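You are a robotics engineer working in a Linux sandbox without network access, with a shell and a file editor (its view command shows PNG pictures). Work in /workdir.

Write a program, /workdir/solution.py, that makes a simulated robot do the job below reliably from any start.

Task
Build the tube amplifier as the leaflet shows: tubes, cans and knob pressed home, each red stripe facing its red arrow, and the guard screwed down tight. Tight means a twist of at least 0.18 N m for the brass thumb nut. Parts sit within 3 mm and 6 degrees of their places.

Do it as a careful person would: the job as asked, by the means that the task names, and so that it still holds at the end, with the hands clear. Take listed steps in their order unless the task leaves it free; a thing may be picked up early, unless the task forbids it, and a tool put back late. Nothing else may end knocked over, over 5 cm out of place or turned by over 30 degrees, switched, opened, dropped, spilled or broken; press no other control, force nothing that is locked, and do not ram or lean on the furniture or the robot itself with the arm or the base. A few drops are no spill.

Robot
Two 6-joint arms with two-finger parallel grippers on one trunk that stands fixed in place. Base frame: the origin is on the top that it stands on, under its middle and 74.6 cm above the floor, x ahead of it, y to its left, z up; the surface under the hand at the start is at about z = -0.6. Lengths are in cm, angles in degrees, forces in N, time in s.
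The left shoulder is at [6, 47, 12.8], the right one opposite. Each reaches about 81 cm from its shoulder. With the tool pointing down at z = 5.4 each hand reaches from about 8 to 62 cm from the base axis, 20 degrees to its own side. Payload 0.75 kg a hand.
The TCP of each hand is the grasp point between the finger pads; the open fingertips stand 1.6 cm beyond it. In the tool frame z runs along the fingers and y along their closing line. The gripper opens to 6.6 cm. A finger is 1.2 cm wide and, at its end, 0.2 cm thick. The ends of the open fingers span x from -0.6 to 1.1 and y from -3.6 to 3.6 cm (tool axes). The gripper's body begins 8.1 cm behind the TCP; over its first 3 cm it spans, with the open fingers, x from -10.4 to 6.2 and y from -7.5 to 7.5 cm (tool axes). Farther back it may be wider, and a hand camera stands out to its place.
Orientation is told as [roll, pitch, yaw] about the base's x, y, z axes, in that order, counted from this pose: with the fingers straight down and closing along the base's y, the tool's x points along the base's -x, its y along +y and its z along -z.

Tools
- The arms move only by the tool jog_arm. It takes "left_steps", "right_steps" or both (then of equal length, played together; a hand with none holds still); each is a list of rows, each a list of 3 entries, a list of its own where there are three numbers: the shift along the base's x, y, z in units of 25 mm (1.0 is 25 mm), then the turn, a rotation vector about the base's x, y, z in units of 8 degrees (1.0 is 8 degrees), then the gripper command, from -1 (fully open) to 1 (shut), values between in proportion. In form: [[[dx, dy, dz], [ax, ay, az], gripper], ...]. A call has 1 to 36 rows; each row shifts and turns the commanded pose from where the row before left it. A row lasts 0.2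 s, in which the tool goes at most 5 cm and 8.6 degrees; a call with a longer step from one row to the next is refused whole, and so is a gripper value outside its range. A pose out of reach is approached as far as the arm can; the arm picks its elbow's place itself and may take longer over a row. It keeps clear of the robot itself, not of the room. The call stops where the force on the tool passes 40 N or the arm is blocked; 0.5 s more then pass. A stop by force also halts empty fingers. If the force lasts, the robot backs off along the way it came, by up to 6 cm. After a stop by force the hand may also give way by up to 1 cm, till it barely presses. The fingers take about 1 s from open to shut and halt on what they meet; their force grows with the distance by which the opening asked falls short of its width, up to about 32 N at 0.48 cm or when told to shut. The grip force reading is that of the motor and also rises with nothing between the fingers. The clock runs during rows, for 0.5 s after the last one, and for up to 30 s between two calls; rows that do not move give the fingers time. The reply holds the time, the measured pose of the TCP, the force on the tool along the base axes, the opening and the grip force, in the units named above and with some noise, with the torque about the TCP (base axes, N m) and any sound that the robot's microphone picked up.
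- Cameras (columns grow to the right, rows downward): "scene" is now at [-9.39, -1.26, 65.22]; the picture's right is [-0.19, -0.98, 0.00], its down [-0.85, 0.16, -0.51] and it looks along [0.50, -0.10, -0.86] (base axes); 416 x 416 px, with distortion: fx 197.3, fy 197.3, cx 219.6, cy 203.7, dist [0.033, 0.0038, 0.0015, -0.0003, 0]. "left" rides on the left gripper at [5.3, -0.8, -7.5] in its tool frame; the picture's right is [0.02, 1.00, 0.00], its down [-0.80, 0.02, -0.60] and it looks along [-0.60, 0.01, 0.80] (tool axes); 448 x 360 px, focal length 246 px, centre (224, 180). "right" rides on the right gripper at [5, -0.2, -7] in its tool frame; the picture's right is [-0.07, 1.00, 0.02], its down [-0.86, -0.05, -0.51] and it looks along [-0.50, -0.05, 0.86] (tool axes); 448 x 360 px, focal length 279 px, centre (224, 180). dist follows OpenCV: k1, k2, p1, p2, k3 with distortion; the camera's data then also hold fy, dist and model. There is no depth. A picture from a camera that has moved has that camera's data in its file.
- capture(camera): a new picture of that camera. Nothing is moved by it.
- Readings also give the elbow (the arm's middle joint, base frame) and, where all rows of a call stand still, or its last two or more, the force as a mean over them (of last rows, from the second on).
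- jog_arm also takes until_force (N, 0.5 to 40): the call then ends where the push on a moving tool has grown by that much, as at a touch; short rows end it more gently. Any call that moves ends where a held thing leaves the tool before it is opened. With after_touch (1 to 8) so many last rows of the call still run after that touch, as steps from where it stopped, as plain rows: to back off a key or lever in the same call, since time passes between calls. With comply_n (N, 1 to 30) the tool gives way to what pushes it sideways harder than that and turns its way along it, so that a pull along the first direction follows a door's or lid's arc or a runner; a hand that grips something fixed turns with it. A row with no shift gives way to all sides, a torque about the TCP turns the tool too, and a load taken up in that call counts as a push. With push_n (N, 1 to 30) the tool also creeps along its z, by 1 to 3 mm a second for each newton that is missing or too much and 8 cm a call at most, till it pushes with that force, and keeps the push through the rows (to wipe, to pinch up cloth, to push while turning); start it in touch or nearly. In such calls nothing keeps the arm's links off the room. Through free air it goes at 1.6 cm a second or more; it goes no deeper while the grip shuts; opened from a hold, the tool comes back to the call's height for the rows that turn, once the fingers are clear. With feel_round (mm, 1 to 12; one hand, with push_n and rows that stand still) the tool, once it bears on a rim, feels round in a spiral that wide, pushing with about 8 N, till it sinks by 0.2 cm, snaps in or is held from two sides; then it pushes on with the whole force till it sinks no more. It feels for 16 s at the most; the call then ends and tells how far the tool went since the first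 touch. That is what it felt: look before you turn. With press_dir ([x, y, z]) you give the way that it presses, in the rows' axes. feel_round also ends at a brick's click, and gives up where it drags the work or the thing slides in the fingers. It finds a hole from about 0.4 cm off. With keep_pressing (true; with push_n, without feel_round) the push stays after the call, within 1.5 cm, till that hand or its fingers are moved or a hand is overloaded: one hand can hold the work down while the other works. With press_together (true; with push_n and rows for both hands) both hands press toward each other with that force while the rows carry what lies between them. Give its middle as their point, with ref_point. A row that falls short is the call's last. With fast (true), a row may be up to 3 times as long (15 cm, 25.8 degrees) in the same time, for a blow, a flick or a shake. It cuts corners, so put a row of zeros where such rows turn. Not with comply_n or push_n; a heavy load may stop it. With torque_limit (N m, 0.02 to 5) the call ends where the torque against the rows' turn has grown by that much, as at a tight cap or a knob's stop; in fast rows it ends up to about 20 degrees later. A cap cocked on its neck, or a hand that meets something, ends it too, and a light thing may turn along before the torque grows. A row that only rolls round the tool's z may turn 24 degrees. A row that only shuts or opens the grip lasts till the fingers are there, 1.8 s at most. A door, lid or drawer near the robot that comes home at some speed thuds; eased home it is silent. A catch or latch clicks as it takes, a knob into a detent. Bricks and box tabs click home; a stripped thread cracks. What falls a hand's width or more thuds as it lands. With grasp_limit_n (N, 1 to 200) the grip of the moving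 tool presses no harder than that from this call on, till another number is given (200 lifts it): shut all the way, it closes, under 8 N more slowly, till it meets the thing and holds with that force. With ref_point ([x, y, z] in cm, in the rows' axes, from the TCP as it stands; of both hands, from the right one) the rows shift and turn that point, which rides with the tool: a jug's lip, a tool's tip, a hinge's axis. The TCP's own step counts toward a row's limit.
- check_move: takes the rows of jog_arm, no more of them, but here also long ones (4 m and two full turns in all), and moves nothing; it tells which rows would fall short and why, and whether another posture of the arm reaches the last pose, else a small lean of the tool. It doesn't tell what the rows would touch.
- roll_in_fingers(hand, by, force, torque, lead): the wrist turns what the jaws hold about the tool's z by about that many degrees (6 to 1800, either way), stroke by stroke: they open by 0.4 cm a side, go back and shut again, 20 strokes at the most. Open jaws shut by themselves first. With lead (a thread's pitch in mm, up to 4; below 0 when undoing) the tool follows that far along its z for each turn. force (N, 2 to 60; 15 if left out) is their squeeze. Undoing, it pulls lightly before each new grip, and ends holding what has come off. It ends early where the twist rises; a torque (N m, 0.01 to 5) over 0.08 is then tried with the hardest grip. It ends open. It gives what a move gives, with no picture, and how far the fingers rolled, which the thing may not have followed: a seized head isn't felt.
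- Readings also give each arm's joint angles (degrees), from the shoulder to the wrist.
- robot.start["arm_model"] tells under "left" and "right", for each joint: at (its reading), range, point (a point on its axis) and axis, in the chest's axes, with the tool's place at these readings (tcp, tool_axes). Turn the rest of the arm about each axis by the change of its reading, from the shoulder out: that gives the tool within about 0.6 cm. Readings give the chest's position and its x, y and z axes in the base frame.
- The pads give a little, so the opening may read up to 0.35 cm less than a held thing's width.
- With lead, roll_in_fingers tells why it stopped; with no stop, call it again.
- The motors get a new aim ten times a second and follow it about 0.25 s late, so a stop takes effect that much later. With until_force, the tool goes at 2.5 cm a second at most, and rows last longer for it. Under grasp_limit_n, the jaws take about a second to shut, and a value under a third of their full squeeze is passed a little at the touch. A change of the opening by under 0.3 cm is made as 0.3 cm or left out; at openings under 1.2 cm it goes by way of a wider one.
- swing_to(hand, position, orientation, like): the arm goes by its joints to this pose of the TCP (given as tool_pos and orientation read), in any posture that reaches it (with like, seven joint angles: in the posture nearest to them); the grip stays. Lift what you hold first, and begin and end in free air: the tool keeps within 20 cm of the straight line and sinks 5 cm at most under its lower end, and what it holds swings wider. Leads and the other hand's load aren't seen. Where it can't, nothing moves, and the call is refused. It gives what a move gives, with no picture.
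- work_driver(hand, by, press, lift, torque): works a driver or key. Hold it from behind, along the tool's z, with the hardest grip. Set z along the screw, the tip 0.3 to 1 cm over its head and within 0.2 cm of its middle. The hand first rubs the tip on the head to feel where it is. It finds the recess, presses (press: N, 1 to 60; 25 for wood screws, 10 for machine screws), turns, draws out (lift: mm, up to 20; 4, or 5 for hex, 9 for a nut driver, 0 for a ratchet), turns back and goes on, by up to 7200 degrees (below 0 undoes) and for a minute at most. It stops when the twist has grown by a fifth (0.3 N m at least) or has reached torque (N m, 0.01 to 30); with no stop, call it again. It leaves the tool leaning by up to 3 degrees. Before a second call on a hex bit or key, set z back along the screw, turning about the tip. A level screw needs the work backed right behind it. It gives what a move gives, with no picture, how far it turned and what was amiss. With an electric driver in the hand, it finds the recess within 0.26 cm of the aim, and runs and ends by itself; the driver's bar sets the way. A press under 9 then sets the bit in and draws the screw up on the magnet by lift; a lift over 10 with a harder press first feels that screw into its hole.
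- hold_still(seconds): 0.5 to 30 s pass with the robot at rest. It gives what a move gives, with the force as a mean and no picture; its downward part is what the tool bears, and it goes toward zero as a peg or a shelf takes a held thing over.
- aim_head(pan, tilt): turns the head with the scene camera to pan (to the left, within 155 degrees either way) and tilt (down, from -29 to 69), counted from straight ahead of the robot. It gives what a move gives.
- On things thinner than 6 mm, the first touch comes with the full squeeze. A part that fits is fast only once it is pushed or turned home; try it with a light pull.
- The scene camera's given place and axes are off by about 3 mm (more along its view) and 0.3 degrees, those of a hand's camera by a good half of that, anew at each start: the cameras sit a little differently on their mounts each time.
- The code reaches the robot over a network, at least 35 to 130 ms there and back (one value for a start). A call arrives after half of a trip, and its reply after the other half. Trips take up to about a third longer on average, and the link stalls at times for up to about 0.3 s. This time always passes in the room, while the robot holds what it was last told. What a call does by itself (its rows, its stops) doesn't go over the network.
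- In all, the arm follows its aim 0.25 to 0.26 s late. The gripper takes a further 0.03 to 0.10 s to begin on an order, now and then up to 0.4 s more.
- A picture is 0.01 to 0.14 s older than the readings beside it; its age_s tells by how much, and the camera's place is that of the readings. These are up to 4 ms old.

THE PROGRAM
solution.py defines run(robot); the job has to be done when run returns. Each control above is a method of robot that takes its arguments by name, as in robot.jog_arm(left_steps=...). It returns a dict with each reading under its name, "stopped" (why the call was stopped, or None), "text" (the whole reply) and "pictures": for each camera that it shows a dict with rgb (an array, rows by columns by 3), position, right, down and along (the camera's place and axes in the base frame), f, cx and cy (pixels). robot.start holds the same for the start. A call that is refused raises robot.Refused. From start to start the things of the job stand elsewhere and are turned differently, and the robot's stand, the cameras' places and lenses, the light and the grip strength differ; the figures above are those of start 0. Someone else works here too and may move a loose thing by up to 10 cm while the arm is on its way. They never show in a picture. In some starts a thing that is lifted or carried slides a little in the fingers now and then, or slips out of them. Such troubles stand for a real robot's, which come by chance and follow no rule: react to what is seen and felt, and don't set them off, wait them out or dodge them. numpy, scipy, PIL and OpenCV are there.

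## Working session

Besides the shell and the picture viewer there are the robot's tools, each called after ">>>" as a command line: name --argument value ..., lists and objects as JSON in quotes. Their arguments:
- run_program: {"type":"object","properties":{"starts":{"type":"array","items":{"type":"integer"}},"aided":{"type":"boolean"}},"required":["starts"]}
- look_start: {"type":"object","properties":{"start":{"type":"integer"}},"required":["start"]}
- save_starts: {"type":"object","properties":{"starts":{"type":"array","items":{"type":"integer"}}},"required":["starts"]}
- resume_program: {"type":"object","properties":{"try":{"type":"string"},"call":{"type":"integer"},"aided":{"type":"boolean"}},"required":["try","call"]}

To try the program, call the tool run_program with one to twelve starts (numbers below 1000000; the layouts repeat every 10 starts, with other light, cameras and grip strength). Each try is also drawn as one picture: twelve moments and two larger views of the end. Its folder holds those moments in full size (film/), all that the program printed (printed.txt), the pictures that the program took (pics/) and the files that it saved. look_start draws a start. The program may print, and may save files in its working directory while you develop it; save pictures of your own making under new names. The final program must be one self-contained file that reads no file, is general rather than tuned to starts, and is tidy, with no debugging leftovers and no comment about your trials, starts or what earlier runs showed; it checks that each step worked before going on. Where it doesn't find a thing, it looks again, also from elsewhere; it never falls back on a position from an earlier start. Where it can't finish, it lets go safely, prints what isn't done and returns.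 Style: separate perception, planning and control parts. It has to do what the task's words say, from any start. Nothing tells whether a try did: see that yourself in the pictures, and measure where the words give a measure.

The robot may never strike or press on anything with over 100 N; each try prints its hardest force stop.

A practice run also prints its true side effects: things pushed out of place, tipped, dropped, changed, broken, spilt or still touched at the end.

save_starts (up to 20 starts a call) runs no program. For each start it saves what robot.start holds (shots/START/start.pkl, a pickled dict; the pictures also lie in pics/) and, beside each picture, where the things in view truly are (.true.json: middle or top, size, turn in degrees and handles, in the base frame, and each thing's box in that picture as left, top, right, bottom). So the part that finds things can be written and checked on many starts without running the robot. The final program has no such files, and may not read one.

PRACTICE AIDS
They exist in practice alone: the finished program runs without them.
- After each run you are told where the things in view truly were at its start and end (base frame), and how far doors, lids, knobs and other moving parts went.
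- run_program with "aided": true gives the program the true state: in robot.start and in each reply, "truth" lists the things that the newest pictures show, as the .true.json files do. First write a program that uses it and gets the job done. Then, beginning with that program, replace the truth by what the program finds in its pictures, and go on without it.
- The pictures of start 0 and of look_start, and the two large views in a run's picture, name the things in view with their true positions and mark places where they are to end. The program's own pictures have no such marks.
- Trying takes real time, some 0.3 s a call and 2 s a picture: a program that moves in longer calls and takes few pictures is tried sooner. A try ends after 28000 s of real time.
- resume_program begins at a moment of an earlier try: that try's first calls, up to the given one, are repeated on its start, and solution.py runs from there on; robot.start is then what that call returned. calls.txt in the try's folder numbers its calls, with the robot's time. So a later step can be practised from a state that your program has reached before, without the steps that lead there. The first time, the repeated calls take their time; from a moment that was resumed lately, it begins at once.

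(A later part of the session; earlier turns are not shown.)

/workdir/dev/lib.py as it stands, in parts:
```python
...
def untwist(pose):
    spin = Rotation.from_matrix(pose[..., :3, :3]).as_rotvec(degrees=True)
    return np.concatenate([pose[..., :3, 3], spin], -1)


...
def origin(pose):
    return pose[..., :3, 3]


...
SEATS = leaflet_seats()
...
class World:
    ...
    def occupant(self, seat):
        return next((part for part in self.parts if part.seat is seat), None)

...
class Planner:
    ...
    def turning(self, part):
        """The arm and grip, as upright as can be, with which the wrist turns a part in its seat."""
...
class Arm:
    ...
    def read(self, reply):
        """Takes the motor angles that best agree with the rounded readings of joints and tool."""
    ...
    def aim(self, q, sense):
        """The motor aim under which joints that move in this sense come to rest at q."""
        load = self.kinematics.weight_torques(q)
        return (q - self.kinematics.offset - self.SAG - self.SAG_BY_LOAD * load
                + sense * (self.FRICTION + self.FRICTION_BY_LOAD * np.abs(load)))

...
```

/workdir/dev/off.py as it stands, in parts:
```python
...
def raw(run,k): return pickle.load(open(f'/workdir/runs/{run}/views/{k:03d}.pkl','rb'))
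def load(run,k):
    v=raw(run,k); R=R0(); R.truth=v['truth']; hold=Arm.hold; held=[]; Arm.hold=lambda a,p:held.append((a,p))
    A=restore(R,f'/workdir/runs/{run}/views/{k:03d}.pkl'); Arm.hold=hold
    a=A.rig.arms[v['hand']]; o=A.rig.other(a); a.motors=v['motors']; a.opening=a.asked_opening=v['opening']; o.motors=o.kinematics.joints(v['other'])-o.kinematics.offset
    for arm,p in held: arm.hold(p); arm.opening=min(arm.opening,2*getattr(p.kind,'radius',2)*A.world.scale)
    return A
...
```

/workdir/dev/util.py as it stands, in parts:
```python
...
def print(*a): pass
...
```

```bash
cd /workdir; cat src/35_calibration.py; cat dev/util.py dev/e11.py dev/e13.py; cat dev/off.py; cat dev/sb.sh; cat build.sh
```

```text
# ======================================================================================
# Perception: calibration of arms and hand cameras on the board and the chassis
# ======================================================================================

# seen: a shape at nominal size in the camera's frame;
# target: 0 for the board, then one number for each place at which the chassis has stood
Sighting = namedtuple("Sighting", "hand motors seen information target")


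class Calibration:
    """Finds joint offsets, camera mounts, the tilt of the arms' feet, the kit's scale and its poses together."""

    # how far an arm may be off: joint offsets, then shift and turn of its foot and of its camera
    ARM_SPREAD = np.r_[[0.7, 0.7, 0.7, 3, 3, 3], [0.15, 0.15, 0.15, 0.35, 0.35, 0.01], [0.2] * 6]
    ENCODER_NOISE = 0.035

    def __init__(self, arms, world):
        self.arms, self.world = arms, world
        self.first_scale = world.scale
        self.guesses = [world.board, world.chassis]
        self.sightings = []
        self.state = np.zeros(2 * len(self.ARM_SPREAD) + 2 + 3 * len(self.guesses))

    def adopt(self, state):
        """Sets the arms and the world to this state; returns the targets' poses in it."""
        for arm, values in zip(self.arms.values(), state[:36].reshape(2, -1)):
            arm.kinematics.offset, foot, mount = np.split(self.ARM_SPREAD * values, 3)
            arm.kinematics.foot = shift_by(arm.kinematics.shoulder) @ twist(foot)
            arm.mount = arm.given_mount @ twist(mount)
        self.world.scale = self.first_scale * (1 + 0.04 * state[36])
        x, y, yaw = state[38:].reshape(-1, 3).T
        poses = np.array(self.guesses) @ shift(2 * x, 2 * y) @ turn("z", 4 * yaw)
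        poses[:, 2, 3] = self.guesses[0][2, 3] + state[37]
        poses[1:, 2, 3] += CHASSIS.HEIGHT * self.world.scale
        self.world.board, self.world.chassis = poses[0], poses[-1]
        return poses

    def add_place(self, chassis):
        """Notes that the chassis has been moved to about this pose."""
        self.guesses.append(chassis)
        self.state = np.r_[self.state, 0, 0, 0]
        self.adopt(self.state)

    def add(self, arm, motors, view, shape, fit):
        seen = inverse(view.pose) @ fit.pose
        seen[:3, 3] /= self.world.scale
        wobble = arm.kinematics.jacobian(motors, origin(fit.pose)) * self.ENCODER_NOISE
        back = fit.pose[:3, :3].T
        wobble = np.vstack([back @ np.radians(wobble[:3]), back @ wobble[3:]])
        covariance = (np.linalg.inv(fit.information + 1e-3 * np.eye(6)) + wobble @ wobble.T
                      + np.diag(np.square([0.01, 0.01, 0.02, 0.05, 0.05, 0.02])))
        target = 0 if shape is BOARD else len(self.guesses) - 1
        self.sightings.append(Sighting(arm.hand, motors, seen, np.linalg.inv(covariance), target))

    def solve(self):
        roots = np.array([np.linalg.cholesky(s.information).T for s in self.sightings])
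        motors = np.array([s.motors for s in self.sightings])
        hands = np.array([s.hand for s in self.sightings])

        def residuals(state):
            poses = self.adopt(state)
            seen = np.array([s.seen for s in self.sightings])
            seen[:, :3, 3] *= self.world.scale
            for hand, arm in self.arms.items():
                own = hands == hand
                seen[own] = arm.camera(motors[own] + arm.kinematics.offset) @ seen[own]
            errors = untwist(inverse(poses[[s.target for s in self.sightings]]) @ seen)
            return np.concatenate([(roots @ errors[..., None]).ravel(), state])

        self.state = least_squares(residuals, self.state, loss="soft_l1", f_scale=2.5, max_nfev=10).x
        self.misfit = residuals(self.state)[:-len(self.state)].reshape(-1, 6)
import pickle, time, os, traceback
np.set_printoptions(precision=2, suppress=True, linewidth=200)
_LOG = []
def log(*a):
    with open('log.txt', 'a') as f: f.write(' '.join(map(str, a)) + '\n')
def print(*a): pass
class Spy:
    """records the replies of the robot"""
    def __init__(s, robot):
        s._r = robot; s.start = robot.start; s.Refused = robot.Refused; s.truth = {}; s.n = 0; s.clock = 0; s.ch = next((t for t in robot.start.get('truth') or [] if t['name'] == 'amplifier chassis'), dict(centre=[0, 0, 0], foot_top_z=[0, 0], yaw=0))
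        s._note(robot.start)
    def _note(s, r):
        if r.get('truth'): s.truth = r['truth']
        s.clock = r.get('clock', s.clock)
    def __getattr__(s, name):
        def call(**kw):
            r = getattr(s._r, name)(**kw); s.n += 1; s._note(r)
            known = ('stops so far', 'clock', 'left_', 'right_', 'chest', 'head pan', 'taken', 'heard: snap', 'left joints allow', 'right joints allow', 'every row')
            extra = [l for l in r['text'].split('\n') if not l.startswith(known)]
            if extra and name != 'check_move': log('   #', s.n, name, s.clock, ' | '.join(extra)[:260])
            return r
        return call
def true_things(robot, name): return [t for t in robot.truth if t['name'] == name]
def keep(view, tag, **kw):
    os.makedirs('views', exist_ok=True)
    pickle.dump(dict(rgb=view.rgb, pose=view.pose, f=view.focal, c=view.centre + .5, clear=np.packbits(view.clear), tag=tag, **kw), open(f'views/{len(_LOG):03d}.pkl', 'wb'))
    _LOG.append(dict(hand=kw['hand'])); return len(_LOG) - 1
TAG = ['']; RIG = []; _SHOWN = []
_look = Lookout.look
def _spy_look(self, arm):
    v = _look(self, arm); o = self.rig.other(arm); RIG[:] = [self.rig]; W = self.world
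    v.index = keep(v, TAG[0], hand=arm.hand, foot=arm.kinematics.foot, offset=arm.kinematics.offset, motors=arm.motors, tool=arm.pose, other=o.pose, gains=arm.colour_gains, opening=arm.opening, clock=arm.robot.clock, call=arm.robot.n, truth=arm.robot.truth,
                   chassis=W.chassis, board=W.board, scale=W.scale, parts=[(p.kind.name, p.pose, bool(p.seat), p is arm.load, p is o.load) for p in W.parts], screens=[(s.pose, s.half, s.round) for s in v.screens]); return v
Lookout.look = _spy_look
def show(view, kind, pose, text=''):
    W = RIG[0].world; im = cv2.resize(view.rgb, None, fx=2, fy=2, interpolation=cv2.INTER_CUBIC)
    for k, p in zip(*((kind, pose) if isinstance(kind, list) else ([kind], [pose]))):
        for q in view.pixels(apply(p, visible_edges(k, W.scale, p, view).points)): cv2.circle(im, tuple(((q + .5) * 32 - 8).astype(int).tolist()), 22, (255, 0, 255), -1, cv2.LINE_AA, 4)
    cv2.putText(im, f'{view.index} {_LOG[view.index]["hand"]} {TAG[0]} {text}', (4, 26), 0, .9, (255, 255, 0), 2)
    os.makedirs('shown', exist_ok=True); cv2.imwrite(f'shown/{len(_SHOWN):03d}.jpg', im[..., ::-1]); _SHOWN.append(1)
def rel(arm, goal):
    d = untwist(inverse(goal) @ arm.load.pose); R = goal[:3,:3]
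    return np.r_[R @ d[:3], R @ d[3:]]
def desc(g): return f'{angle_between(axis_of(g),-Z):.0f}@{apply(g,[.3,0,.6]).round(1).tolist()}'.replace(' ','')
NAMES={'can':'capacitor can','large tube':'large vacuum tube','small tube':'small vacuum tube','knob':'volume knob','pillar':'guard pillar','thumb nut':'brass thumb nut','guard':'tube guard'}
def _true(robot, kind, pose):
    W = RIG[0].world; ch = true_things(robot, 'amplifier chassis')
    if ch: robot.ch = ch[0]
    off = origin(W.chassis) - [*robot.ch['centre'][:2], robot.ch['foot_top_z'][0] + W.scale * CHASSIS.HEIGHT]
    c = apply(pose, W.scale * Z * (.25 if kind is GUARD else (kind.length + kind.bottom) / 2))
    t = min(true_things(robot, NAMES[kind.name]), key=lambda t: norm(t['centre'] + off - c), default=None)
    return (c, t['centre'] + off, t) if t else (c, c * np.nan, dict(tilt=np.nan, yaw=np.nan))
def true_error(arm, pose):
    c, tc, t = _true(arm.robot, arm.load.kind, pose)
    return np.r_[(c - tc) @ arm.pose[:3, :3], angle_between(axis_of(pose), Z) - t['tilt']].round(1)
def true_state(robot, part):
    W = RIG[0].world; c, tc, t = _true(robot, part.kind, part.pose)
    home = min((_true(robot, part.kind, W.seat_pose(s))[0] for s in SEATS if s.kind is part.kind), key=lambda h: norm(h - c))
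    return '' if np.isnan(tc[0]) else f"T{(tc - home).round(1)} t{t['tilt']} y{wrap(t['yaw'] - robot.ch['yaw']):.0f}"
def joint_state(arm):
    tau = arm.kinematics.jacobian(arm.motors).T @ np.r_[np.array(arm.reply[arm.hand + '_force']) / 100, arm.torque]
    if arm.strain is None: return ''
    return f"{(arm.aim(arm.course, arm.sense) + arm.strain - arm.aim(arm.q, 0))[[1, 2, 4]].round(1)} {(-tau / arm.STIFFNESS)[[1, 2, 4]].round(1)}"
def guarded(f):
    def run(robot):
        try: f(Spy(robot))
        except Exception: log(traceback.format_exc()); print(traceback.format_exc()[-200:])
        import resource; log('rss', resource.getrusage(0).ru_maxrss // 1000, 'cpu', round(time.process_time()))
    return run
def restore(robot, path):
    """the assembly as it stood when a saved view was taken"""
    v = pickle.load(open(path, 'rb')); K = {k.name: k for k in (CAN, LARGE_TUBE, SMALL_TUBE, KNOB, PILLAR, NUT, GUARD)}
    first = pickle.load(open(os.path.dirname(path) + '/../model.pkl' if os.path.exists(os.path.dirname(path) + '/../model.pkl') else '/workdir/shots/0/start.pkl', 'rb'))
    robot.start = dict(robot.start, arm_model=first['arm_model'], pictures={})
    if 'left_opening' not in robot.start: robot.start.update({k: x for k, x in robot.hold_still(seconds=.5).items() if k != 'pictures'})
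    robot.ch = next((t for t in v['truth'] if t['name'] == 'amplifier chassis'), robot.ch)
    A = Assembly(robot); W = A.world = A.rig.world = A.lookout.world = World(v['scale'], v['chassis'], v['board']); RIG[:] = [A.rig]
    k = int(path[-7:-4])
    for arm in A.rig.arms.values():
        u = next(u for u in (pickle.load(open(path[:-7] + f'{j:03d}.pkl', 'rb')) for j in range(k, -1, -1)) if u['hand'] == arm.hand)
        arm.kinematics.offset = wrap(arm.kinematics.joints(u['tool']) - u['motors']); arm.mount = inverse(u['tool']) @ u['pose']; arm.colour_gains = u['gains']
        if 'foot' in u: arm.kinematics.foot, arm.kinematics.offset = u['foot'], u['offset']
    for name, pose, seated, mine, others in v['parts']:
        p = Part(K[name], pose); W.parts.append(p)
        if seated: p.seat, p.home = min((s for s in SEATS if s.kind is p.kind), key=lambda s: norm(origin(W.seat_pose(s) - pose))), True
        arm = A.rig.arms[v['hand']]
        for a in [arm] * mine + [A.rig.other(arm)] * others: a.hold(p); a.asked_opening = 0.0
    A.lookout.calibration = Calibration(A.rig.arms, W)
    A.handler = Handler(A.rig, A.lookout, Planner(list(A.rig.arms.values()), W)); A.fitter = Fitter(A.handler)
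    return A
@guarded
def run(robot):
    A = Assembly(robot); A.ATTEMPTS = 3; A.prepare(); y = A.world.chassis[1, 3]
    for seat in SEATS[7:] if int(abs(y)) % 2 == 0 else SEATS[:7]:
        try: A.fill(seat)
        except Setback as e: log('GIVEUP', e); A.withdraw()
    A.withdraw(); log('END', robot.n, robot.clock, A.unfinished())
_run = run
@guarded
def run(robot):
    _run(robot); W = RIG[0].world
    log('END', robot.n, robot.clock, [s.name for s in SEATS if not (W.occupant(s) and W.occupant(s).home)])
"""offline: A = load(run, view index) -> Assembly with the arms where they were; V(run, k) -> View"""
import sys,os,pickle
os.makedirs('/tmp/mock',exist_ok=True); os.chdir('/tmp/mock')
exec(open('/workdir/dev/lib.py').read()); exec(open('/workdir/dev/util.py').read())
del print
def log(*a): print(*a)
def show(*a): pass
class R0:
    class Refused(Exception): pass
    def __init__(s): s.start=pickle.load(open('/workdir/shots/0/start.pkl','rb')); s.p=s.start['pictures']; s.ch=None; s.truth=[]; s.n=s.clock=0
    def capture(s,camera): return dict(pictures=s.p)
def raw(run,k): return pickle.load(open(f'/workdir/runs/{run}/views/{k:03d}.pkl','rb'))
def load(run,k):
    v=raw(run,k); R=R0(); R.truth=v['truth']; hold=Arm.hold; held=[]; Arm.hold=lambda a,p:held.append((a,p))
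    A=restore(R,f'/workdir/runs/{run}/views/{k:03d}.pkl'); Arm.hold=hold
    a=A.rig.arms[v['hand']]; o=A.rig.other(a); a.motors=v['motors']; a.opening=a.asked_opening=v['opening']; o.motors=o.kinematics.joints(v['other'])-o.kinematics.offset
    for arm,p in held: arm.hold(p); arm.opening=min(arm.opening,2*getattr(p.kind,'radius',2)*A.world.scale)
    return A
def V(run,k):
    v=raw(run,k); w=View(dict(rgb=v['rgb'],f=v['f'],cx=v['c'][0],cy=v['c'][1]),v['pose'],v['gains']); w.index=k
    w.clear=np.unpackbits(v['clear'])[:w.clear.size].reshape(w.clear.shape); w.screens=[Solid(*s) for s in v['screens']]; return w
#!/bin/sh
for d in /workdir/runs/$1_start*; do echo "--- $(basename $d)"; grep -E '^(==|SETBACK|END|Trace|rss)' $d/log.txt | sed "s/'//g; s/^SETBACK/  !/; s/^== \(.*\) \([0-9]*\) \([0-9]*\)\.[0-9] \([0-9]*\)$/\1@\2,\3s/; s/thumb //; s/ tube//; s/ by//" | awk '/^  !/{printf "\n%s\n",$0; next}{printf "%s | ",$0}' | grep -v '^$' | cut -c1-${2:-330}; done
#!/bin/sh
# no arguments: the clean program; otherwise the debug lines stay and the given files are appended
cd /workdir
python3 - "$@" <<'PY'
import sys, glob
src=[open(f).read().strip('\n') for f in sorted(glob.glob('src/*.py'))]
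text='\n\n\n'.join(src+[open(f).read().strip('\n') for f in sys.argv[1:]])+'\n'
if len(sys.argv)==1: text=''.join(l for l in text.splitlines(True) if not l.rstrip().endswith('#dev'))
open('solution.py','w').write(text)
open('dev/lib.py','w').write('\n\n\n'.join(src)+'\n')
compile(text,'solution.py','exec')
PY
```

```bash
cd /workdir; for d in runs/023_start*; do echo "-- $d"; awk '/^== large/{exit} /^== can/{p=1} p' $d/log.txt | grep -E 'unrocked|  top|dip.*(snap|[2-3][0-9]:)|^==' | cut -c1-170 | head -12; done
```

```text
-- runs/023_start20
== can C1 66 150.2 0
    dip 0:8/3 4:8/3 6:18/9 10:28/7 16:33/8 16:70/10 snap i 4 [ 1.  0. 20.]
    dip 0:0/2 2:0/2 7:2/2 13:4/3 20:19/8 22:27/11  i 4 [ 3.  3. 27.]
  unrocked T[ 0.   0.1 -0. ] t0 y-164
  top right 0@[-0.0,-0.0,5.8]
    dip 0:11/5 1:40/5 1:67/10 3:78/8 2:110/12 5:110/13 10:110/12 13:112/11 19:113/9 26:113/9  i 4 [ 5.  4. 37.]
  unrocked T[0.  0.1 0.1] t0 y-164
== can C2 167 376.3 13
    dip 0:0/2 1:0/1 4:3/1 8:3/1 12:17/3 18:22/4 21:70/17 snap i 4 [ 0.  2. 19.]
    dip 0:1/1 1:1/1 4:1/1 8:2/1 15:2/2 21:3/0 23:3/2  i None [ 1.  1. 19.]
  unrocked T[ 0.  -0.1  0.1] t2 y14
-- runs/023_start21
== can C1 69 164.8 0
    dip 0:-0/2 0:-1/3 2:0/3 3:0/3 6:26/2 9:41/3 snap i 4 [-7. 11.  8.]
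    dip 0:-1/0 2:-1/1 5:0/1 10:1/1 14:4/2 20:24/7 23:35/11  i 1 [ 6. -3. 21.]
  unrocked T[ 0.  0. -0.] t0 y94
  unrocked T[ 0.1 -0.1  1.1] t3 y72
  top left 10@[0.1,0.2,5.9]
  unrocked T[ 0.9  2.8 -1.6] t90 y-97
  top left 10@[0.1,0.2,5.9]
  top left 10@[0.1,0.2,5.9]
  unrocked T[ 0.6  3.2 -1.6] t90 y-95
  top left 10@[0.1,0.2,5.9]
  top left 10@[0.1,0.2,5.9]
-- runs/023_start22
== can C1 71 178.6 0
    dip 0:-0/2 1:-0/1 3:-0/2 7:3/2 11:8/3 16:12/3 20:58/9 snap i 4 [-8.  6. 17.]
    dip 0:1/0 1:-0/1 3:-0/1 7:1/1 11:1/1 17:1/0 23:15/1  i None [ 3. -1. 25.]
  unrocked T[ 0.1 -0.   0.1] t0 y120
== can C2 176 414.4 14
    dip 0:3/8 3:8/16 6:8/14 8:9/3 11:14/8 15:55/8 snap i 1 [ 2.  1. 16.]
    dip 0:1/15 3:2/12 6:2/13 10:2/9 15:3/8 17:2/8 24:26/5  i 1 [ 7.  6. 24.]
  unrocked T[-0.1 -0.1  0.1] t1 y17
  top right 15@[0.1,0.2,5.5]
  unrocked T[-0.1 -0.4  0.2] t8 y17
  top right 15@[0.1,0.2,5.5]
  unrocked T[-0.1 -0.3  0.2] t7 y17
-- runs/023_start24
== can C1 70 161.2 0
    dip 0:0/0 1:0/3 4:0/3 4:46/6 snap i 4 [ 1. -2. 11.]
    dip 0:0/2 1:-1/3 4:-0/3 9:-0/2 14:8/6 20:12/5 23:24/4  i 4 [ 6. -4. 28.]
  unrocked T[-0.   0.1  0. ] t0 y107
== can C2 184 422.3 19
    dip 0:1/1 0:2/12 2:2/13 5:3/3 9:14/9 12:29/40 18:36/44 23:91/89  i 3 [ 4. 11. 25.]
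  unrocked T[ 0.1 -0.7  0.2] t18 y59
  top left 10@[0.1,-0.2,5.7]
  unrocked T[ 2.4 -6.7 -4.9] t180 y126
  top left 10@[0.1,-0.2,5.7]
  unrocked T[ 2.4 -6.6 -4.9] t180 y127
-- runs/023_start25
== can C1 72 180.3 0
    dip 0:1/1 0:1/1 1:5/4 3:6/4 6:10/3 9:19/14 13:36/36 18:60/43 22:79/46  i 4 [  7. -11.  25.]
  unrocked T[0.1 0.4 0.1] t8 y-76
  top left 15@[0.1,-0.3,5.8]
    dip 2:30/18 2:63/8 3:87/10 4:87/9 7:89/9 11:95/14 17:95/15 24:98/37 25:98/51 25:96/38  i 3 [-18.  16.  17.]
  unrocked T[-0.1  0.3  0.1] t7 y-76
  top left 15@[0.1,-0.3,5.8]
    dip 0:29/7 0:70/9 2:96/24 4:96/14 8:98/21 15:101/25 25:101/40 25:99/55 24:96/49 26:95/36  i -3 [-10.   5.  19.]
  unrocked T[-0.   0.7  0.2] t15 y-78
    dip 0:-1/13 0:-1/10 2:-0/11 5:2/12 9:2/11 14:16/29 20:32/42 15:178/122  i 3 [-2. -1. 14.]
  unrocked T[ 0.2 -0.2  0.4] t48 y-98
  top right 10@[0.1,0.1,5.8]
-- runs/023_start26
== can C1 72 181.6 0
    dip 0:-1/1 3:-1/1 6:-1/1 11:11/2 17:17/4 17:70/6 snap i 4 [ 8. -4. 20.]
    dip 0:-0/1 2:0/1 6:-0/1 11:-0/2 17:3/2 21:32/2 20:55/3  i 4 [ 4. -2. 23.]
  unrocked T[-0.1  0.1 -0. ] t0 y110
== can C2 166 404.2 14
    dip 0:1/1 0:1/1 0:1/7 2:5/17 5:36/15 snap i 3 [ 14. -10.  18.]
    dip 0:0/1 0:0/2 2:1/3 5:1/3 9:1/2 14:14/9 20:49/20 21:80/23  i 3 [ 3. -1. 21.]
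  unrocked T[-0.  0. -0.] t0 y-93
-- runs/023_start27
== can C1 68 166.4 0
    dip 0:2/2 1:3/5 4:2/10 8:3/11 12:42/10 snap i 2 [10. -6. 20.]
    dip 0:1/2 3:2/2 6:2/3 10:3/3 16:26/6 22:53/12  i 1 [ 1.  0. 24.]
  unrocked T[-0.  -0.1  0. ] t2 y12
== can C2 144 363.9 11
    dip 0:1/2 0:5/13 4:16/19 7:17/19 14:30/9 18:71/50 23:72/50  i -1 [-9. -5. 17.]
  unrocked T[-0.1 -0.4  0.1] t8 y-10
-- runs/023_start28
== can C1 69 158.3 0
    dip 0:0/1 0:2/6 3:11/4 6:11/2 9:17/16 13:24/27 16:92/24 snap i 2 [  6. -10.  21.]
    dip 0:-1/2 0:-2/3 3:0/1 7:1/1 12:1/3 16:9/10 20:56/30  i 2 [  6. -12.  20.]
  unrocked T[-0.   0.1  0.1] t4 y-109
  unrocked T[-0.3  1.5 -0.1] t56 y86
  top right 5@[-0.1,-0.1,5.7]
  unrocked T[ 2.6  1.4 -1.6] t90 y-94
  top right 5@[-0.1,-0.1,5.7]
  unrocked T[ 2.6  1.4 -1.6] t90 y-94
    dip 0:-0/5 0:0/4 0:-0/11 3:1/10 6:10/12 11:20/5 14:65/22 snap i 2 [-5.  6. 13.]
  unrocked T[-0.1  0.   0.1] t0 y72
== can C2 323 687.1 30
```

```bash
cd /workdir; for d in runs/023_start{20,22,27,28}; do echo "-- $d"; awk '/^== guard/{exit} /^== pillar/{p=1} p' $d/log.txt | grep -E 'felt|^==|SETBACK|  pick|  pass|  hold' | sed 's/ y-*[0-9]*$//; s/  */ /g' | cut -c1-130 | head -17; done
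```

```text
-- runs/023_start20
== pillar by V1 637 1335.1 73
 pick 0.7 right 45@[0.0,0.1,3.4] 3.4 [ 49.22 -38.28 0.54]
 hold 105 [ 0.12 0.05 -0. 0.56 1.71 0.49] 0.38 0.31 2 err [-0.1 0. -0.1 1. ] [-0. 0.1 -0.1 0.8]
 felt 1.73 [ 0.08 -0.27 10.11] T[0.2 0.1 9.9] t2
 hold 108 [ 0.17 -0.02 0.18 0.03 -1.59 0.05] 0.15 0.09 2 err [ 0.1 -0. -0.2 1. ] [ 0.3 -0. 0. 2.4]
== pillar by V4 692 1444.0 83
 pick 1.2 right 45@[0.0,0.1,6.4] 3.4 [ 47.09 -33.17 0.44]
 hold 115 [ 0.06 -0. -0.08 0.1 -0.07 0.11] 1.0 0.96 2 err [-0.1 0. 0. -0.4] [-0. 0. -0. -0.5]
 felt 2.16 [-0.47 0.05 9.69] T[-0.2 0.2 9.6] t4
 hold 118 [ 0.03 -0.01 -0.01 -0.33 5.02 -0.31] 1.04 0.99 2 err [-0.1 0. -0.2 -1.2] [-0. 0. -0.1 -0.7]
SETBACK 730 91 the pillar by V4 did not go in ['insert', 'enter']
 hold 120 [ 0.02 -0. -0.02 0.23 -0.22 0.2 ] 0.85 0.86 2 err [-0. -0. -0.1 -0.7] [ 0. -0.1 -0.1 -0.6]
 felt 1.47 [-0.66 0.02 10.38] T[-0.4 0. 10.2] t5
 hold 123 [-0. 0.02 0.06 -0.1 6.69 -0.11] 1.07 1.03 2 err [ 0. -0. -0.2 -2.9] [ 0.1 -0. -0.1 -0. ]
SETBACK 757 96 the pillar by V4 did not go in ['insert', 'enter']
 pick 0.9 left 45@[-0.1,0.0,3.4] 3.4 [10.84 -0.39 -0.62]
 hold 128 [-0.05 -0.02 -0.01 0.1 0.52 -0.12] 0.9 0.91 2 err [-0. -0. -0. -0.8] [-0.1 -0. -0. -0.5]
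-- runs/023_start22
== pillar by V1 1320 2673.7 165
 pick 1.1 right 60@[-0.0,0.1,3.2] 3.3 [ 41.98 -21.91 0.63]
 hold 215 [-0.03 0.01 -0.04 -0.09 -1.32 0.19] 0.87 0.87 2 err [0.4 0.2 0.1 0.2] [ 0.4 0.2 -0. -0.3]
 felt -0.31 [ 0.09 0.2 11.42] T[ 0.6 0.6 11.1] t4
 felt -0.28 [ 0.33 0.09 11.38] T[ 0.9 0.6 11. ] t6
 felt 1.69 [-0.38 -0.22 9.42] T[0.2 0.3 9.1] t4
 hold 218 [ 0.13 0.05 0.05 0.45 -0.67 -0.64] 0.3 0.35 2 err [ 0.1 -0.2 -0.6 -1.3] [ 0.3 -0.1 -0.6 -1.8]
SETBACK 1401 175 the pillar by V1 is not home ['secure']
== pillar by V4 1409 2838.1 179
 pick 0.9 right 45@[-0.0,0.1,3.2] 3.3 [ 43.65 -17.08 0.63]
 hold 229 [-0.04 0.03 0.01 0.06 -0.89 -0.04] 1.18 1.18 2 err [-0.1 0.2 -0.2 0.5] [-0.1 0.2 -0.2 -0.2]
 felt -0.2 [-0.02 0. 11.3 ] T[ 0.4 0.2 11.1] t1
 felt -0.18 [ 0.02 0.25 11.29] T[ 0.5 0.5 11.1] t1
 felt -0.19 [ 0.03 -0.41 11.29] T[ 0.4 -0.2 11.1] t0
 felt -0.18 [ 0.1 0.21 11.29] T[ 0.5 0.4 11.1] t1
 felt -0.19 [ 0.16 -0.32 11.29] T[ 0.6 -0.1 11.1] t0
 felt 0.9 [-0.41 -0.31 10.21] T[-0. 0.1 10. ] t2
-- runs/023_start27
-- runs/023_start28
== pillar by V1 1030 2218.7 101
 pick 0.8 right 45@[0.0,0.1,3.3] 3.4 [ 46.69 -23.84 1.08]
 hold 208 [-0.06 0. 0.06 -0.05 -0.36 0.06] 0.55 0.09 2 err [-0.3 0.5 -0.1 -1.2] [-0.4 0.5 -0. -1.4]
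 felt -0.34 [-0.02 -0.37 11.91] T[ 0. -1. 11.5] t8
 felt -0.42 [ 0.28 0.09 11.99] T[ 0.3 -0.7 11.6] t10
 felt 0.4 [-0.3 -0.34 11.17] T[-0.4 -1.5 10.6] t20
 felt -0.48 [ 0.04 0.25 12.05] T[-0.1 -1. 11.5] t22
 felt -0.4 [ 0.25 -0.12 11.97] T[ 0. -1.4 11.5] t23
 felt -0.34 [-0.26 -0.23 11.91] T[-0.4 -1.5 11.4] t22
 felt -0.29 [ 0.19 -0.22 11.86] T[ 0. -1.7 11.3] t28
 felt 0.41 [ 0.24 0.25 11.16] T[ 0. -1.3 10.6] t29
 felt -0.19 [ 0. -0.62 11.76] T[-0.3 -2.4 11.1] t35
 felt 0.74 [ 0.03 0.36 10.83] T[-0.3 -1.4 10.1] t36
 felt 0.3 [-0.09 -0.48 11.26] T[-0.5 -2.5 10.3] t46
 felt 1.5 [ 0.62 -0.5 10.07] T[ 0.2 -2.6 9.1] t46
 hold 211 [ -0.78 0.02 -0.35 0.05 -20.93 0.03] 0.0 0.44 2 err [ -2.2 0.3 0.8 -44.6] [ -2.3 0.3 0.2 -26.3]
SETBACK 1205 109 the pillar by V1 did not go in ['insert', 'enter']
```

```bash
cd /workdir; for d in runs/023_start{20,22,28}; do echo "-- $d"; awk '/^== thumb/{p=1} p' $d/log.txt | grep -E '  turn|^==|SETBACK|  straddle|  tw|screwed|released' | sed 's/  */ /g' | cut -c1-110 | head -30; done
```

```text
-- runs/023_start20
== thumb nut by V1 890 1830.1 114
 released T[0.1 0.1 0.6] t0 y-106
 straddle right 55 0 0.68 T[0.1 0.1 0.6] t0 y-106
 turn 0.0 0.01 [0.05 0. 0.26] T[0.1 0.1 0.5] t0 y-14 102.0
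 turn 0.8 -0.04 [ 0.02 -0.02 -0.05] T[ 0.1 -0. 0.5] t0 y76 102.0
 turn 1.5 0.01 [ 0.05 -0.02 0.01] T[ 0.1 -0. 0.4] t0 y166 102.0
 turn 2.2 0.05 [ 0.02 -0.02 0.02] T[ 0.1 -0. 0.3] t0 y-103 102.0
 turn 3.0 0.09 [ 0.02 -0.04 -0.16] T[ 0.1 -0. 0.2] t0 y-12 102.0
 turn 3.8 0.05 [ 0.03 -0.02 -0.05] T[ 0.1 -0. 0.2] t0 y78 102.0
 turn 4.5 0.04 [-0.34 -0.34 -0.06] T[-0.2 -0. 0.1] t0 y169 101.0
 turn 5.2 -0.0 [ 0.05 0.34 -0.18] T[-0. 0.1 -0. ] t0 y-85 101.0
 tw [0.3 0.34 0.37]
 turn 6.0 0.4 [-0.23 -0.45 0.02] T[-0.1 -0. -0. ] t0 y161 101.0
 tw [0.12 0.17 0.2 0.22 0.25 0.3 0.3 0.31 0.3 0.03 0.1 ]
 turn 6.8 0.08 [ 0.19 -0.6 0.05] T[-0.1 0.1 -0. ] t0 y157 101.0
 tw [0.31 0.32 0.36]
 turn 7.5 0.44 [ 0.27 -0.54 0.02] T[-0. 0.1 -0. ] t0 y157 101.0
 tw [0.13 0.04 0.1 0.19 0.27 0.29 0.36 0.37]
 turn 8.2 0.39 [ 0.17 -0.42 0.07] T[-0.1 -0. -0. ] t0 y157 101.0
 screwed T[-0.1 -0. -0. ] t0 y156
== thumb nut by V4 1082 2292.3 120
 released T[ 0.1 -0.1 0.6] t0 y123
 straddle right 22 6 0.59 T[ 0.1 -0.1 0.6] t2 y123
 turn 0.0 0.12 [ 0.47 -0.23 -0.29] T[ 0.1 -0.1 0.6] t0 y9 101.0
 turn 0.3 0.11 [ 0.36 -0.23 -0.73] T[ 0.1 -0.1 0.5] t0 y-94 101.0
 turn 0.6 0.08 [ 0.04 -0.21 0.17] T[-0. -0.1 0.5] t0 y158 102.0
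 turn 0.9 0.01 [-0.18 -0.16 0.28] T[-0.3 -0.1 0.5] t0 y37 103.0
 screwed T[-0.3 -0.1 0.5] t0 y66
SETBACK 1241 134 the thumb nut by V4 is not home ['secure']
SETBACK 1260 140 the thumb nut has slipped from the right hand ['insert', 'line_up', 'reach', 'travel', 'follo
-- runs/023_start22
-- runs/023_start28
== thumb nut by V1 1477 3115.5 156
 released T[ 0.1 -0.1 0.5] t0 y149
 straddle right 10 12 0.85 T[0.1 0. 0.5] t0 y150
 turn 0.0 -0.02 [-0.21 -0.18 1.49] T[-0.1 0. 2.1] t6 y107 103.0
 screwed T[ -7.7 -9.5 -15.4] t180 y40
SETBACK 1554 162 the thumb nut by V1 is not home ['secure']
SETBACK 1793 174 the thumb nut by V1 did not go in ['insert', 'enter']
SETBACK 2016 180 the thumb nut by V1 did not go in ['insert', 'enter']
SETBACK 2205 183 the thumb nut by V1 did not go in ['insert', 'enter']
 released T[ 2.6 1.3 -10.5] t0 y110
 straddle right 10 12 -1.03 T[ 2.6 1.3 -10.5] t0 y110
 screwed T[ 2.6 1.3 -10.5] t0 y110
SETBACK 2378 189 the thumb nut by V1 is not home ['secure']
SETBACK 2423 198 the thumb nut has slipped from the right hand ['bring', 'pick_up', 'glide', 'follow', 'send',
```

```bash
cd /workdir; d=runs/023_start28; awk '/^== thumb/{p=1} p' $d/log.txt | sed 's/  */ /g' | cut -c1-200 | sed -n '14,32p'; sed -n '1535,1556p' $d/calls.txt | cut -c1-210
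```

```text
 hover T[ 0.1 -0.1 1.5] t4 y152
 dip 0:9/14 0:50/8 0:50/6 1:50/6 2:58/10 3:104/1 i 0 [ 8. 9. 20.]
 felt 0.64 [0.04 0.01 0.33] T[ 0.1 -0.1 0.5] t0 y149
 pushed [0.04 0.01 0.33] T[ 0.1 -0.1 0.5] t0 y149
 released T[ 0.1 -0.1 0.5] t0 y149
 chassis [ 0.24 -0.15 0.03 -0. -0.01 0. ] 0.75 60
 dip 0:6/5 0:16/10 0:34/8 0:33/8 1:35/9 1:34/6 8:36/13 i 3 [ 9. 10. 22.]
 straddle right 10 12 0.85 T[0.1 0. 0.5] t0 y150
 turn 0.0 -0.02 [-0.21 -0.18 1.49] T[-0.1 0. 2.1] t6 y107 103.0
 # 1546 jog_arm 3239.0 heard: thud
 screwed T[ -7.7 -9.5 -15.4] t180 y40
SETBACK 1554 162 the thumb nut by V1 is not home ['secure']
 confirm 0.0 [-0.53 -0.57 -0.21] 1
 search [(np.float64(0.74), [37.8, -13.0, 1.0]), (np.float64(0.71), [37.9, -13.0, 2.5]), (np.float64(0.04), [38.1, -4.8, 5.4])]
 confirm 1.01 [ 0.04 -0.23 0.23] 4
 pick 1.9 right 17@[0.2,-0.1,1.5] 4.5 [ 35.29 -21.57 0.89]
 take: off [-0.03 0. -0. -0.01 -0.01 0.01] 1.01
 at [ 0.04 -0.04 -0.05 -0.28 -0.17 0.07]
 shut 2.44 30.8
1535 3220.0 s jog_arm
1536 3221.3 s jog_arm
1537 3223.7 s jog_arm
1538 3225.7 s jog_arm
1539 3227.1 s jog_arm
1540 3228.6 s jog_arm
1541 3230.0 s jog_arm
1542 3231.4 s jog_arm
1543 3232.6 s jog_arm
1544 3236.3 s jog_arm
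1545 3237.8 s jog_arm
1546 3239.0 s jog_arm
1547 3241.6 s jog_arm
1548 3243.0 s jog_arm
1549 3244.4 s jog_arm
1550 3245.8 s jog_arm
1551 3247.2 s jog_arm
1552 3248.7 s jog_arm
1553 3250.1 s jog_arm
1554 3252.7 s jog_arm
1555 3255.0 s jog_arm
1556 3255.1 s capture
```

```bash
cd /workdir; grep -n "roll_in_fingers\|swing_to" dev/*.py | grep -v lib.py | cut -c1-220; grep -l roll_in_fingers runs/*/calls.txt; grep -l swing_to runs/*/calls.txt; python3 - <<'E'
exec(open('/workdir/dev/off.py').read())
import glob
for run in ('023_start28','023_start20'):
  for f in sorted(glob.glob(f'/workdir/runs/{run}/views/*.pkl')):
    v=pickle.load(open(f,'rb'))
    if 'nut' in v['tag'] and v['opening']<1.6 and v['opening']>1: print(run,f[-7:-4],v['call'],v['hand'],v['motors'].round(1),origin(v['tool']))
E
```

```text
dev/e3.py:12:    r=robot.swing_to(hand=h,position=p.tolist(),orientation=[0,0,-30]); print(r['text']); show('*swing',r,p,R)
dev/e4.py:9:        p=np.array([36,-47.*SIGN[h],26]); r=robot.swing_to(hand=h,position=p.tolist(),orientation=[0,0,0]); aim[h]=ik(h,p,R_DOWN)
runs/020_start3/calls.txt
runs/022_start3/calls.txt
runs/005_start6/calls.txt
runs/006_start3/calls.txt
runs/006_start4/calls.txt
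runs/006_start6/calls.txt
023_start28 287 1524 right [48.8 41.2 32.  -2.  91.1 10. ] [45.26 -4.31 21.17]
023_start28 314 2358 right [48.8 41.2 31.9 -2.  91.   9.9] [45.3  -4.29 21.19]
023_start20 147 934 right [34.4 13.5 74.9 -2.6 86.5  0.7] [ 43.03 -22.72  21.47]
023_start20 161 1184 right [ 54.6  41.   28.1  -1.5 100.6  -5. ] [38.72 -2.2  22.71]
023_start20 177 1309 right [54.8 39.4 33.2 -1.7 96.7 -4.4] [38.74 -1.97 21.64]
023_start20 180 1432 right [54.4 39.9 33.  -1.4 96.9 -5.5] [38.97 -2.07 21.22]
```

```bash
cd /workdir; grep -B2 -A2 "roll_in_f" runs/022_start3/log.txt runs/020_start3/log.txt | cut -c1-330 | head -20; python3 - <<'E'
exec(open('/workdir/dev/off.py').read())
for run,k,s in (('023_start28',287,10),('023_start20',161,11)):
    A=load(run,k); W=A.world; p=W.occupant(SEATS[s]); t=A.fitter.planner.turning(p); print(run,t.arm.hand,(t.way[0]-t.arm.kinematics.offset).round(1), t.arm.aim(t.way[0],0).round(1), t.arm.aim(t.way[0],1).round(1))
E
```

```text
runs/020_start3/log.txt-  straddle left 55 0 [ 0.05 -0.07 -0.28]
runs/020_start3/log.txt-start [ 0.03 -0.01  0.01] 0.3 3.5 T[ 0.  -0.   0.6] t0 y112 [37.6, 17.2, 8.7] -92.0 -0.01 [ 3. -0. -0.]
runs/020_start3/log.txt:   # 21 roll_in_fingers 684.5 fingers rolled: 720.0 | strokes: 6
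runs/020_start3/log.txt-rolled 684.5 [-0.03 -0.02 -0.39] -7.0 6.59 T[ 0.  -0.   0.4] t0 y110 [37.6, 17.2, 8.7] -92.0 -0.02 [ 2. -1.  1.]
runs/020_start3/log.txt:   # 23 roll_in_fingers 759.0 fingers rolled: 345.0 | strokes: 5
runs/020_start3/log.txt-rolled 759.0 [-0.15  0.14 -0.44] -146.5 6.54 T[ 0.  -0.   0.3] t0 y123 [37.6, 17.2, 8.7] -92.0 0.03 [-0. -0.  2.]
runs/020_start3/log.txt:   # 25 roll_in_fingers 824.5 fingers rolled: 120.0 | strokes: 3
runs/020_start3/log.txt-rolled 824.5 [ 0.14  0.17 -0.45] -147.3 6.6 T[ 0.  -0.   0.3] t0 y-5 [37.6, 17.2, 8.7] -92.0 0.01 [0. 0. 5.]
runs/020_start3/log.txt:   # 27 roll_in_fingers 913.9 fingers rolled: 182.0 | strokes: 5
runs/020_start3/log.txt-rolled 913.9 [-0.07 -0.06 -0.11] -147.3 6.6 T[ 0.  -0.   0.2] t0 y166 [37.6, 17.2, 8.7] -92.0 0.0 [ 2. -2.  4.]
runs/020_start3/log.txt-shut [-0.07 -0.03 -0.12] -147.4 2.38 T[ 0.  -0.   0.2] t0 y166 [37.6, 17.2, 8.7] -92.0 -0.02 [-3.  3. -0.]
023_start28 right [ 49.2  45.1  29.8  -2.7  92.8 -15. ] [ 49.2  43.3  29.5  -2.7  92.6 -15. ] [ 49.3  44.4  29.9  -2.6  92.8 -14.9]
023_start20 right [ 54.7  44.   30.7  -2.2  98.5 -60. ] [ 54.7  42.2  30.5  -2.1  98.4 -60. ] [ 54.9  43.3  30.9  -2.1  98.6 -59.9]
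```

```bash
cd /workdir; python3 - <<'E'
exec(open('/workdir/dev/off.py').read())
for s in (20,21,22,24,25,26,27,28):
    out=[]
    for k in range(30,60):
        v=raw(f'023_start{s}',k)
        if v['hand'] not in [o[0] for o in out]: out.append((v['hand'],untwist(v['foot']).round(2),v['offset'].round(1)))
    print(s,*[f'{a} {b} {c}' for a,b,c in out])
E
sed -n 1,34p dev/e3.py; cat runs/00[3-5]*/printed.txt | head -30 | cut -c1-200
```

```text
20 right [  6.04 -46.95  12.75   0.2    0.44  -0.  ] [-0.8 -0.3  0.1  2.   0.9  4. ] left [ 5.95 46.96 12.85  0.27 -0.06 -0.  ] [ 1.   0.  -0.  -2.9  0.5 -3.1]
21 left [ 6.   47.01 12.82  0.16 -0.67 -0.  ] [ 0.2  0.5 -0.2  0.2 -0.  -2.8] right [  6.   -47.    12.78   0.1    0.36   0.  ] [ 0.4  0.  -0.2 -1.7  0.9  0. ]
22 left [ 5.98 47.06 12.83  0.2   0.15 -0.  ] [ 0.   0.   0.  -1.1 -1.6 -3.2] right [  6.01 -47.08  12.78  -0.05   0.33  -0.  ] [-0.7 -0.3 -0.   2.8 -2.7  3.4]
24 left [ 5.98 46.74 12.88  0.36 -0.65 -0.  ] [ 0.8  0.5 -0.1 -1.7 -0.7  1.8] right [  6.   -46.74  12.73  -0.08   0.42   0.  ] [ 0.4 -0.  -0.1 -2.2  0.7  0.4]
25 right [  6.01 -47.01  12.88  -0.04  -0.25  -0.  ] [-0.3  0.4 -0.1  1.8 -1.4  3.4] left [ 5.98 46.96 12.75 -0.    0.36 -0.  ] [ 0.3  0.1 -0.3 -1.9  0.2  4.3]
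26 left [ 5.98 46.92 12.72  0.26  0.29 -0.  ] [ 0.8 -0.1  0.1 -1.2 -1.4  0.9] right [  6.02 -46.9   12.87  -0.41  -0.24   0.  ] [ 0.3  0.2  0.5 -2.3  0.  -1.6]
27 left [ 5.97 47.01 12.81  0.34  0.45 -0.  ] [ 0.8 -0.4  0.4 -2.9  0.6 -3.2] right [  6.03 -47.01  12.79   0.03   0.46  -0.  ] [-0.3 -0.3  0.2  1.6  0.4  0.7]
28 left [ 5.99 47.22 12.66  0.23 -0.05  0.  ] [-0.8 -0.  -0.4  4.3 -1.6  5.4] right [  6.   -47.21  12.94   0.04   0.33  -0.  ] [-0.9 -0.1 -0.4  1.2  0.6 -2.8]
def run(robot):
    np.set_printoptions(precision=2,suppress=True,linewidth=200)
    h='left'; r=robot.start
    p=np.array(r[h+'_tool_pos']); R=rpy2R(r[h+'_orientation'])
    out=[]
    def show(tag,r,p,R):
        P=robot.capture(camera=h)['pictures'][h] if tag.startswith('*') else None
        pm=np.array(r[h+'_tool_pos']); Rm=rpy2R(r[h+'_orientation'])
        print(tag,'t',r['clock'],'cmd',p,'err',pm-p,rotvec(Rm@R.T),'dq',q6(r,h)-ik(h,p,R),'F',r[h+'_force'],r[h+'_ft_torque'],r['stopped'], '' if P is None else (P['position'],np.degrees(P['along'])))
        out.append((tag,p.copy(),R.copy(),{k:v for k,v in r.items() if k!='pictures'}))
    p=np.array([38,30,22.]); R=rpy2R([0,0,-30])
    r=robot.swing_to(hand=h,position=p.tolist(),orientation=[0,0,-30]); print(r['text']); show('*swing',r,p,R)
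    for k in range(4):
        r=robot.hold_still(seconds=1); show('*hold',r,p,R)
    def step(d,n=1,still=0,tag=''):
        nonlocal p
        d=np.array(d,float)
        r=robot.jog_arm(left_steps=[[(d/n/2.5).tolist(),[0,0,0],-1]]*n+[[[0,0,0],[0,0,0],-1]]*still); p=p+d; show(tag,r,p,R)
    rad=Rz(-28)@X; tan=Rz(-28)@Y
    for ax,nm in((rad,'rad'),(tan,'tan'),(Z,'z')):
        step(ax*3,3,0,nm+'3')
        r=robot.hold_still(seconds=1); show('hold',r,p,R)
        r=robot.hold_still(seconds=5); show('hold',r,p,R)
        for k in range(3): step(ax*.1,1,0,nm+'+')
        for k in range(10): step(-ax*.15,1,0,nm+'-')
        step(-ax*3,10,2,nm+'-3')
    rng=np.random.default_rng(0)
    for k in range(30):
        p1=np.array([rng.uniform(20,50),rng.uniform(20,55),rng.uniform(22,30)]); R1=rpy2R([rng.uniform(-30,30),rng.uniform(-50,20),rng.uniform(-80,50)])
        if any(ik(h,p+(p1-p)*t,rot(rotvec(R1@R.T),t*np.linalg.norm(rotvec(R1@R.T)))@R) is None for t in np.linspace(0,1,8)): continue
        w=rotvec(R1@R.T); n=int(max(np.linalg.norm(p1-p)/3,np.linalg.norm(w)/6))+1
        r=robot.jog_arm(left_steps=[[((p1-p)/n/2.5).tolist(),(w/n/8).tolist(),-1]]*n); p,R=p1,R1; show('big',r,p,R)
        r=robot.hold_still(seconds=1); show('hold',r,p,R)
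    pickle.dump(out,open('out.pkl','wb'))
['amplifier chassis', 'guard pillar', 'guard pillar', 'tube guard', 'large vacuum tube', 'large vacuum tube', 'small vacuum tube', 'small vacuum tube', 'capacitor can', 'capacitor can', 'brass thumb n
left cmd [35 30 27] [ -0. -20. -20.] -> [35.2, 29.94, 26.46] [0.0, -18.7, -19.7] F [8.6, -5.6, 6.3] q [32.7, -15.7, 0.0, 101.7, -4.2, 75.7, 13.3] None [] clk 1.6 1.05
clock: 1.6
left_tool_pos: [35.2, 29.94, 26.46]
left_orientation: [0.0, -18.7, -19.7]
left_force: [8.6, -5.6, 6.3]
left_ft_torque: [0.03, 0.25, 0.0]
left_opening: 6.61
left_grip_force: 0.0
left_joint angles: [32.7, -15.7, 0.0, 101.7, -4.2, 75.7, 13.3]
left_elbow: [4.0, 48.28, 43.3]
right_tool_pos: [39.54, -46.89, 20.33]
right_orientation: [0.1, 0.7, 0.0]
right_force: [-0.2, 0.1, 0.2]
right_ft_torque: [-0.09, 0.17, -0.01]
right_opening: 6.61
right_grip_force: 0.0
right_joint angles: [0.1, -3.8, 0.0, 99.2, 0.1, 85.4, 0.1]
right_elbow: [9.89, -46.98, 43.09]
left joints allow a turn about the tool's z of: [180.0, -160.0]
chest position: [-0.02, -0.01, 12.81]
chest axes: [[1.0, 0.0, 0.0], [0.0, 1.0, 0.0], [0.0, 0.0, 1.0]]
head pan, tilt: [9.3, 50.6]
dict_keys(['stopped', 'text', 'clock', 'left_tool_pos', 'left_orientation', 'left_force', 'left_ft_torque', 'left_opening', 'left_grip_force', 'left_joint angles', 'left_elbow', 'right_tool_pos', 'rig
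snap 0 left  0.63
taken
dict_keys(['stopped', 'text', 'taken', 'truth', 'pictures'])
left cmd [60 41 24] [  0. -25.   0.] -> [59.93, 40.92, 23.64] [-0.4, -24.9, -0.2] F [-14.5, 1.6, -7.2] q [7.4, 20.4, 0.0, 64.0, -2.7, 70.9, 7.4] None [] clk 4.3 1.71
snap 1 left  0.39
```

```bash
cd /workdir; f=$(grep -l '^\*swing' runs/00*/printed.txt | head -1); echo $f; grep -E '^(\*swing|\*hold)' $f | head -2 | sed 's/  */ /g' | cut -c1-150; grep -E '^big' $f | sed 's/  */ /g; s/cmd.*dq/dq/' | cut -c1-75 | tail -8
```

```text
runs/005_start6/printed.txt
*swing t 1.1 cmd [38. 30. 22.] err [-0.4 0.11 -0.47] [ 0.59 0.82 -0. ] dq [ 0.22 -0.05 0.98 -0.1 0.17 0.12] F [-8.4, 3.3, -4.1] [0.16, 0.14, 0.03] Non
*hold t 2.8 cmd [38. 30. 22.] err [-0.33 0.1 -0.47] [ 0.54 0.73 -0.1 ] dq [ 0.22 0.05 0.88 -0.1 0.07 0.02] F [-9.9, 4.8, -4.6] [0.16, 0.17, 0.05] None
big t 159.4 dq [-0.34 0.45 0.36 -0.31 0.04 -0.61] F [-11.8, 4.1, -5.9] [0.0
big t 162.5 dq [ 0.01 0.52 -0.07 -0.24 0.27 -0.12] F [-12.9, 1.3, -6.8] [-0
big t 166.8 dq [-0.63 0.69 -0.21 0.23 0.08 -0.16] F [-16.2, 6.5, -9.4] [-0.
big t 172.1 dq [-0.18 1.64 -0.63 0.17 0.09 -0.6 ] F [7.4, -2.7, 3.4] [-0.06
big t 175.9 dq [-1.05 -0.38 0.65 0.22 0.13 -0.97] F [-0.9, 6.2, -5.3] [-0.2
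big t 180.2 dq [-0.01 -0.01 0.89 -0.79 -0.28 0.32] F [-11.9, 3.4, -7.1] [0.
big t 184.5 dq [ 0.16 1.53 -0.75 0.16 0.33 0.09] F [8.1, 1.4, 6.1] [-0.1, 0
big t 189.2 dq [-0.67 0.23 0.39 0.24 0.48 -0.17] F [-8.6, 1.4, -4.7] [0.13,
```

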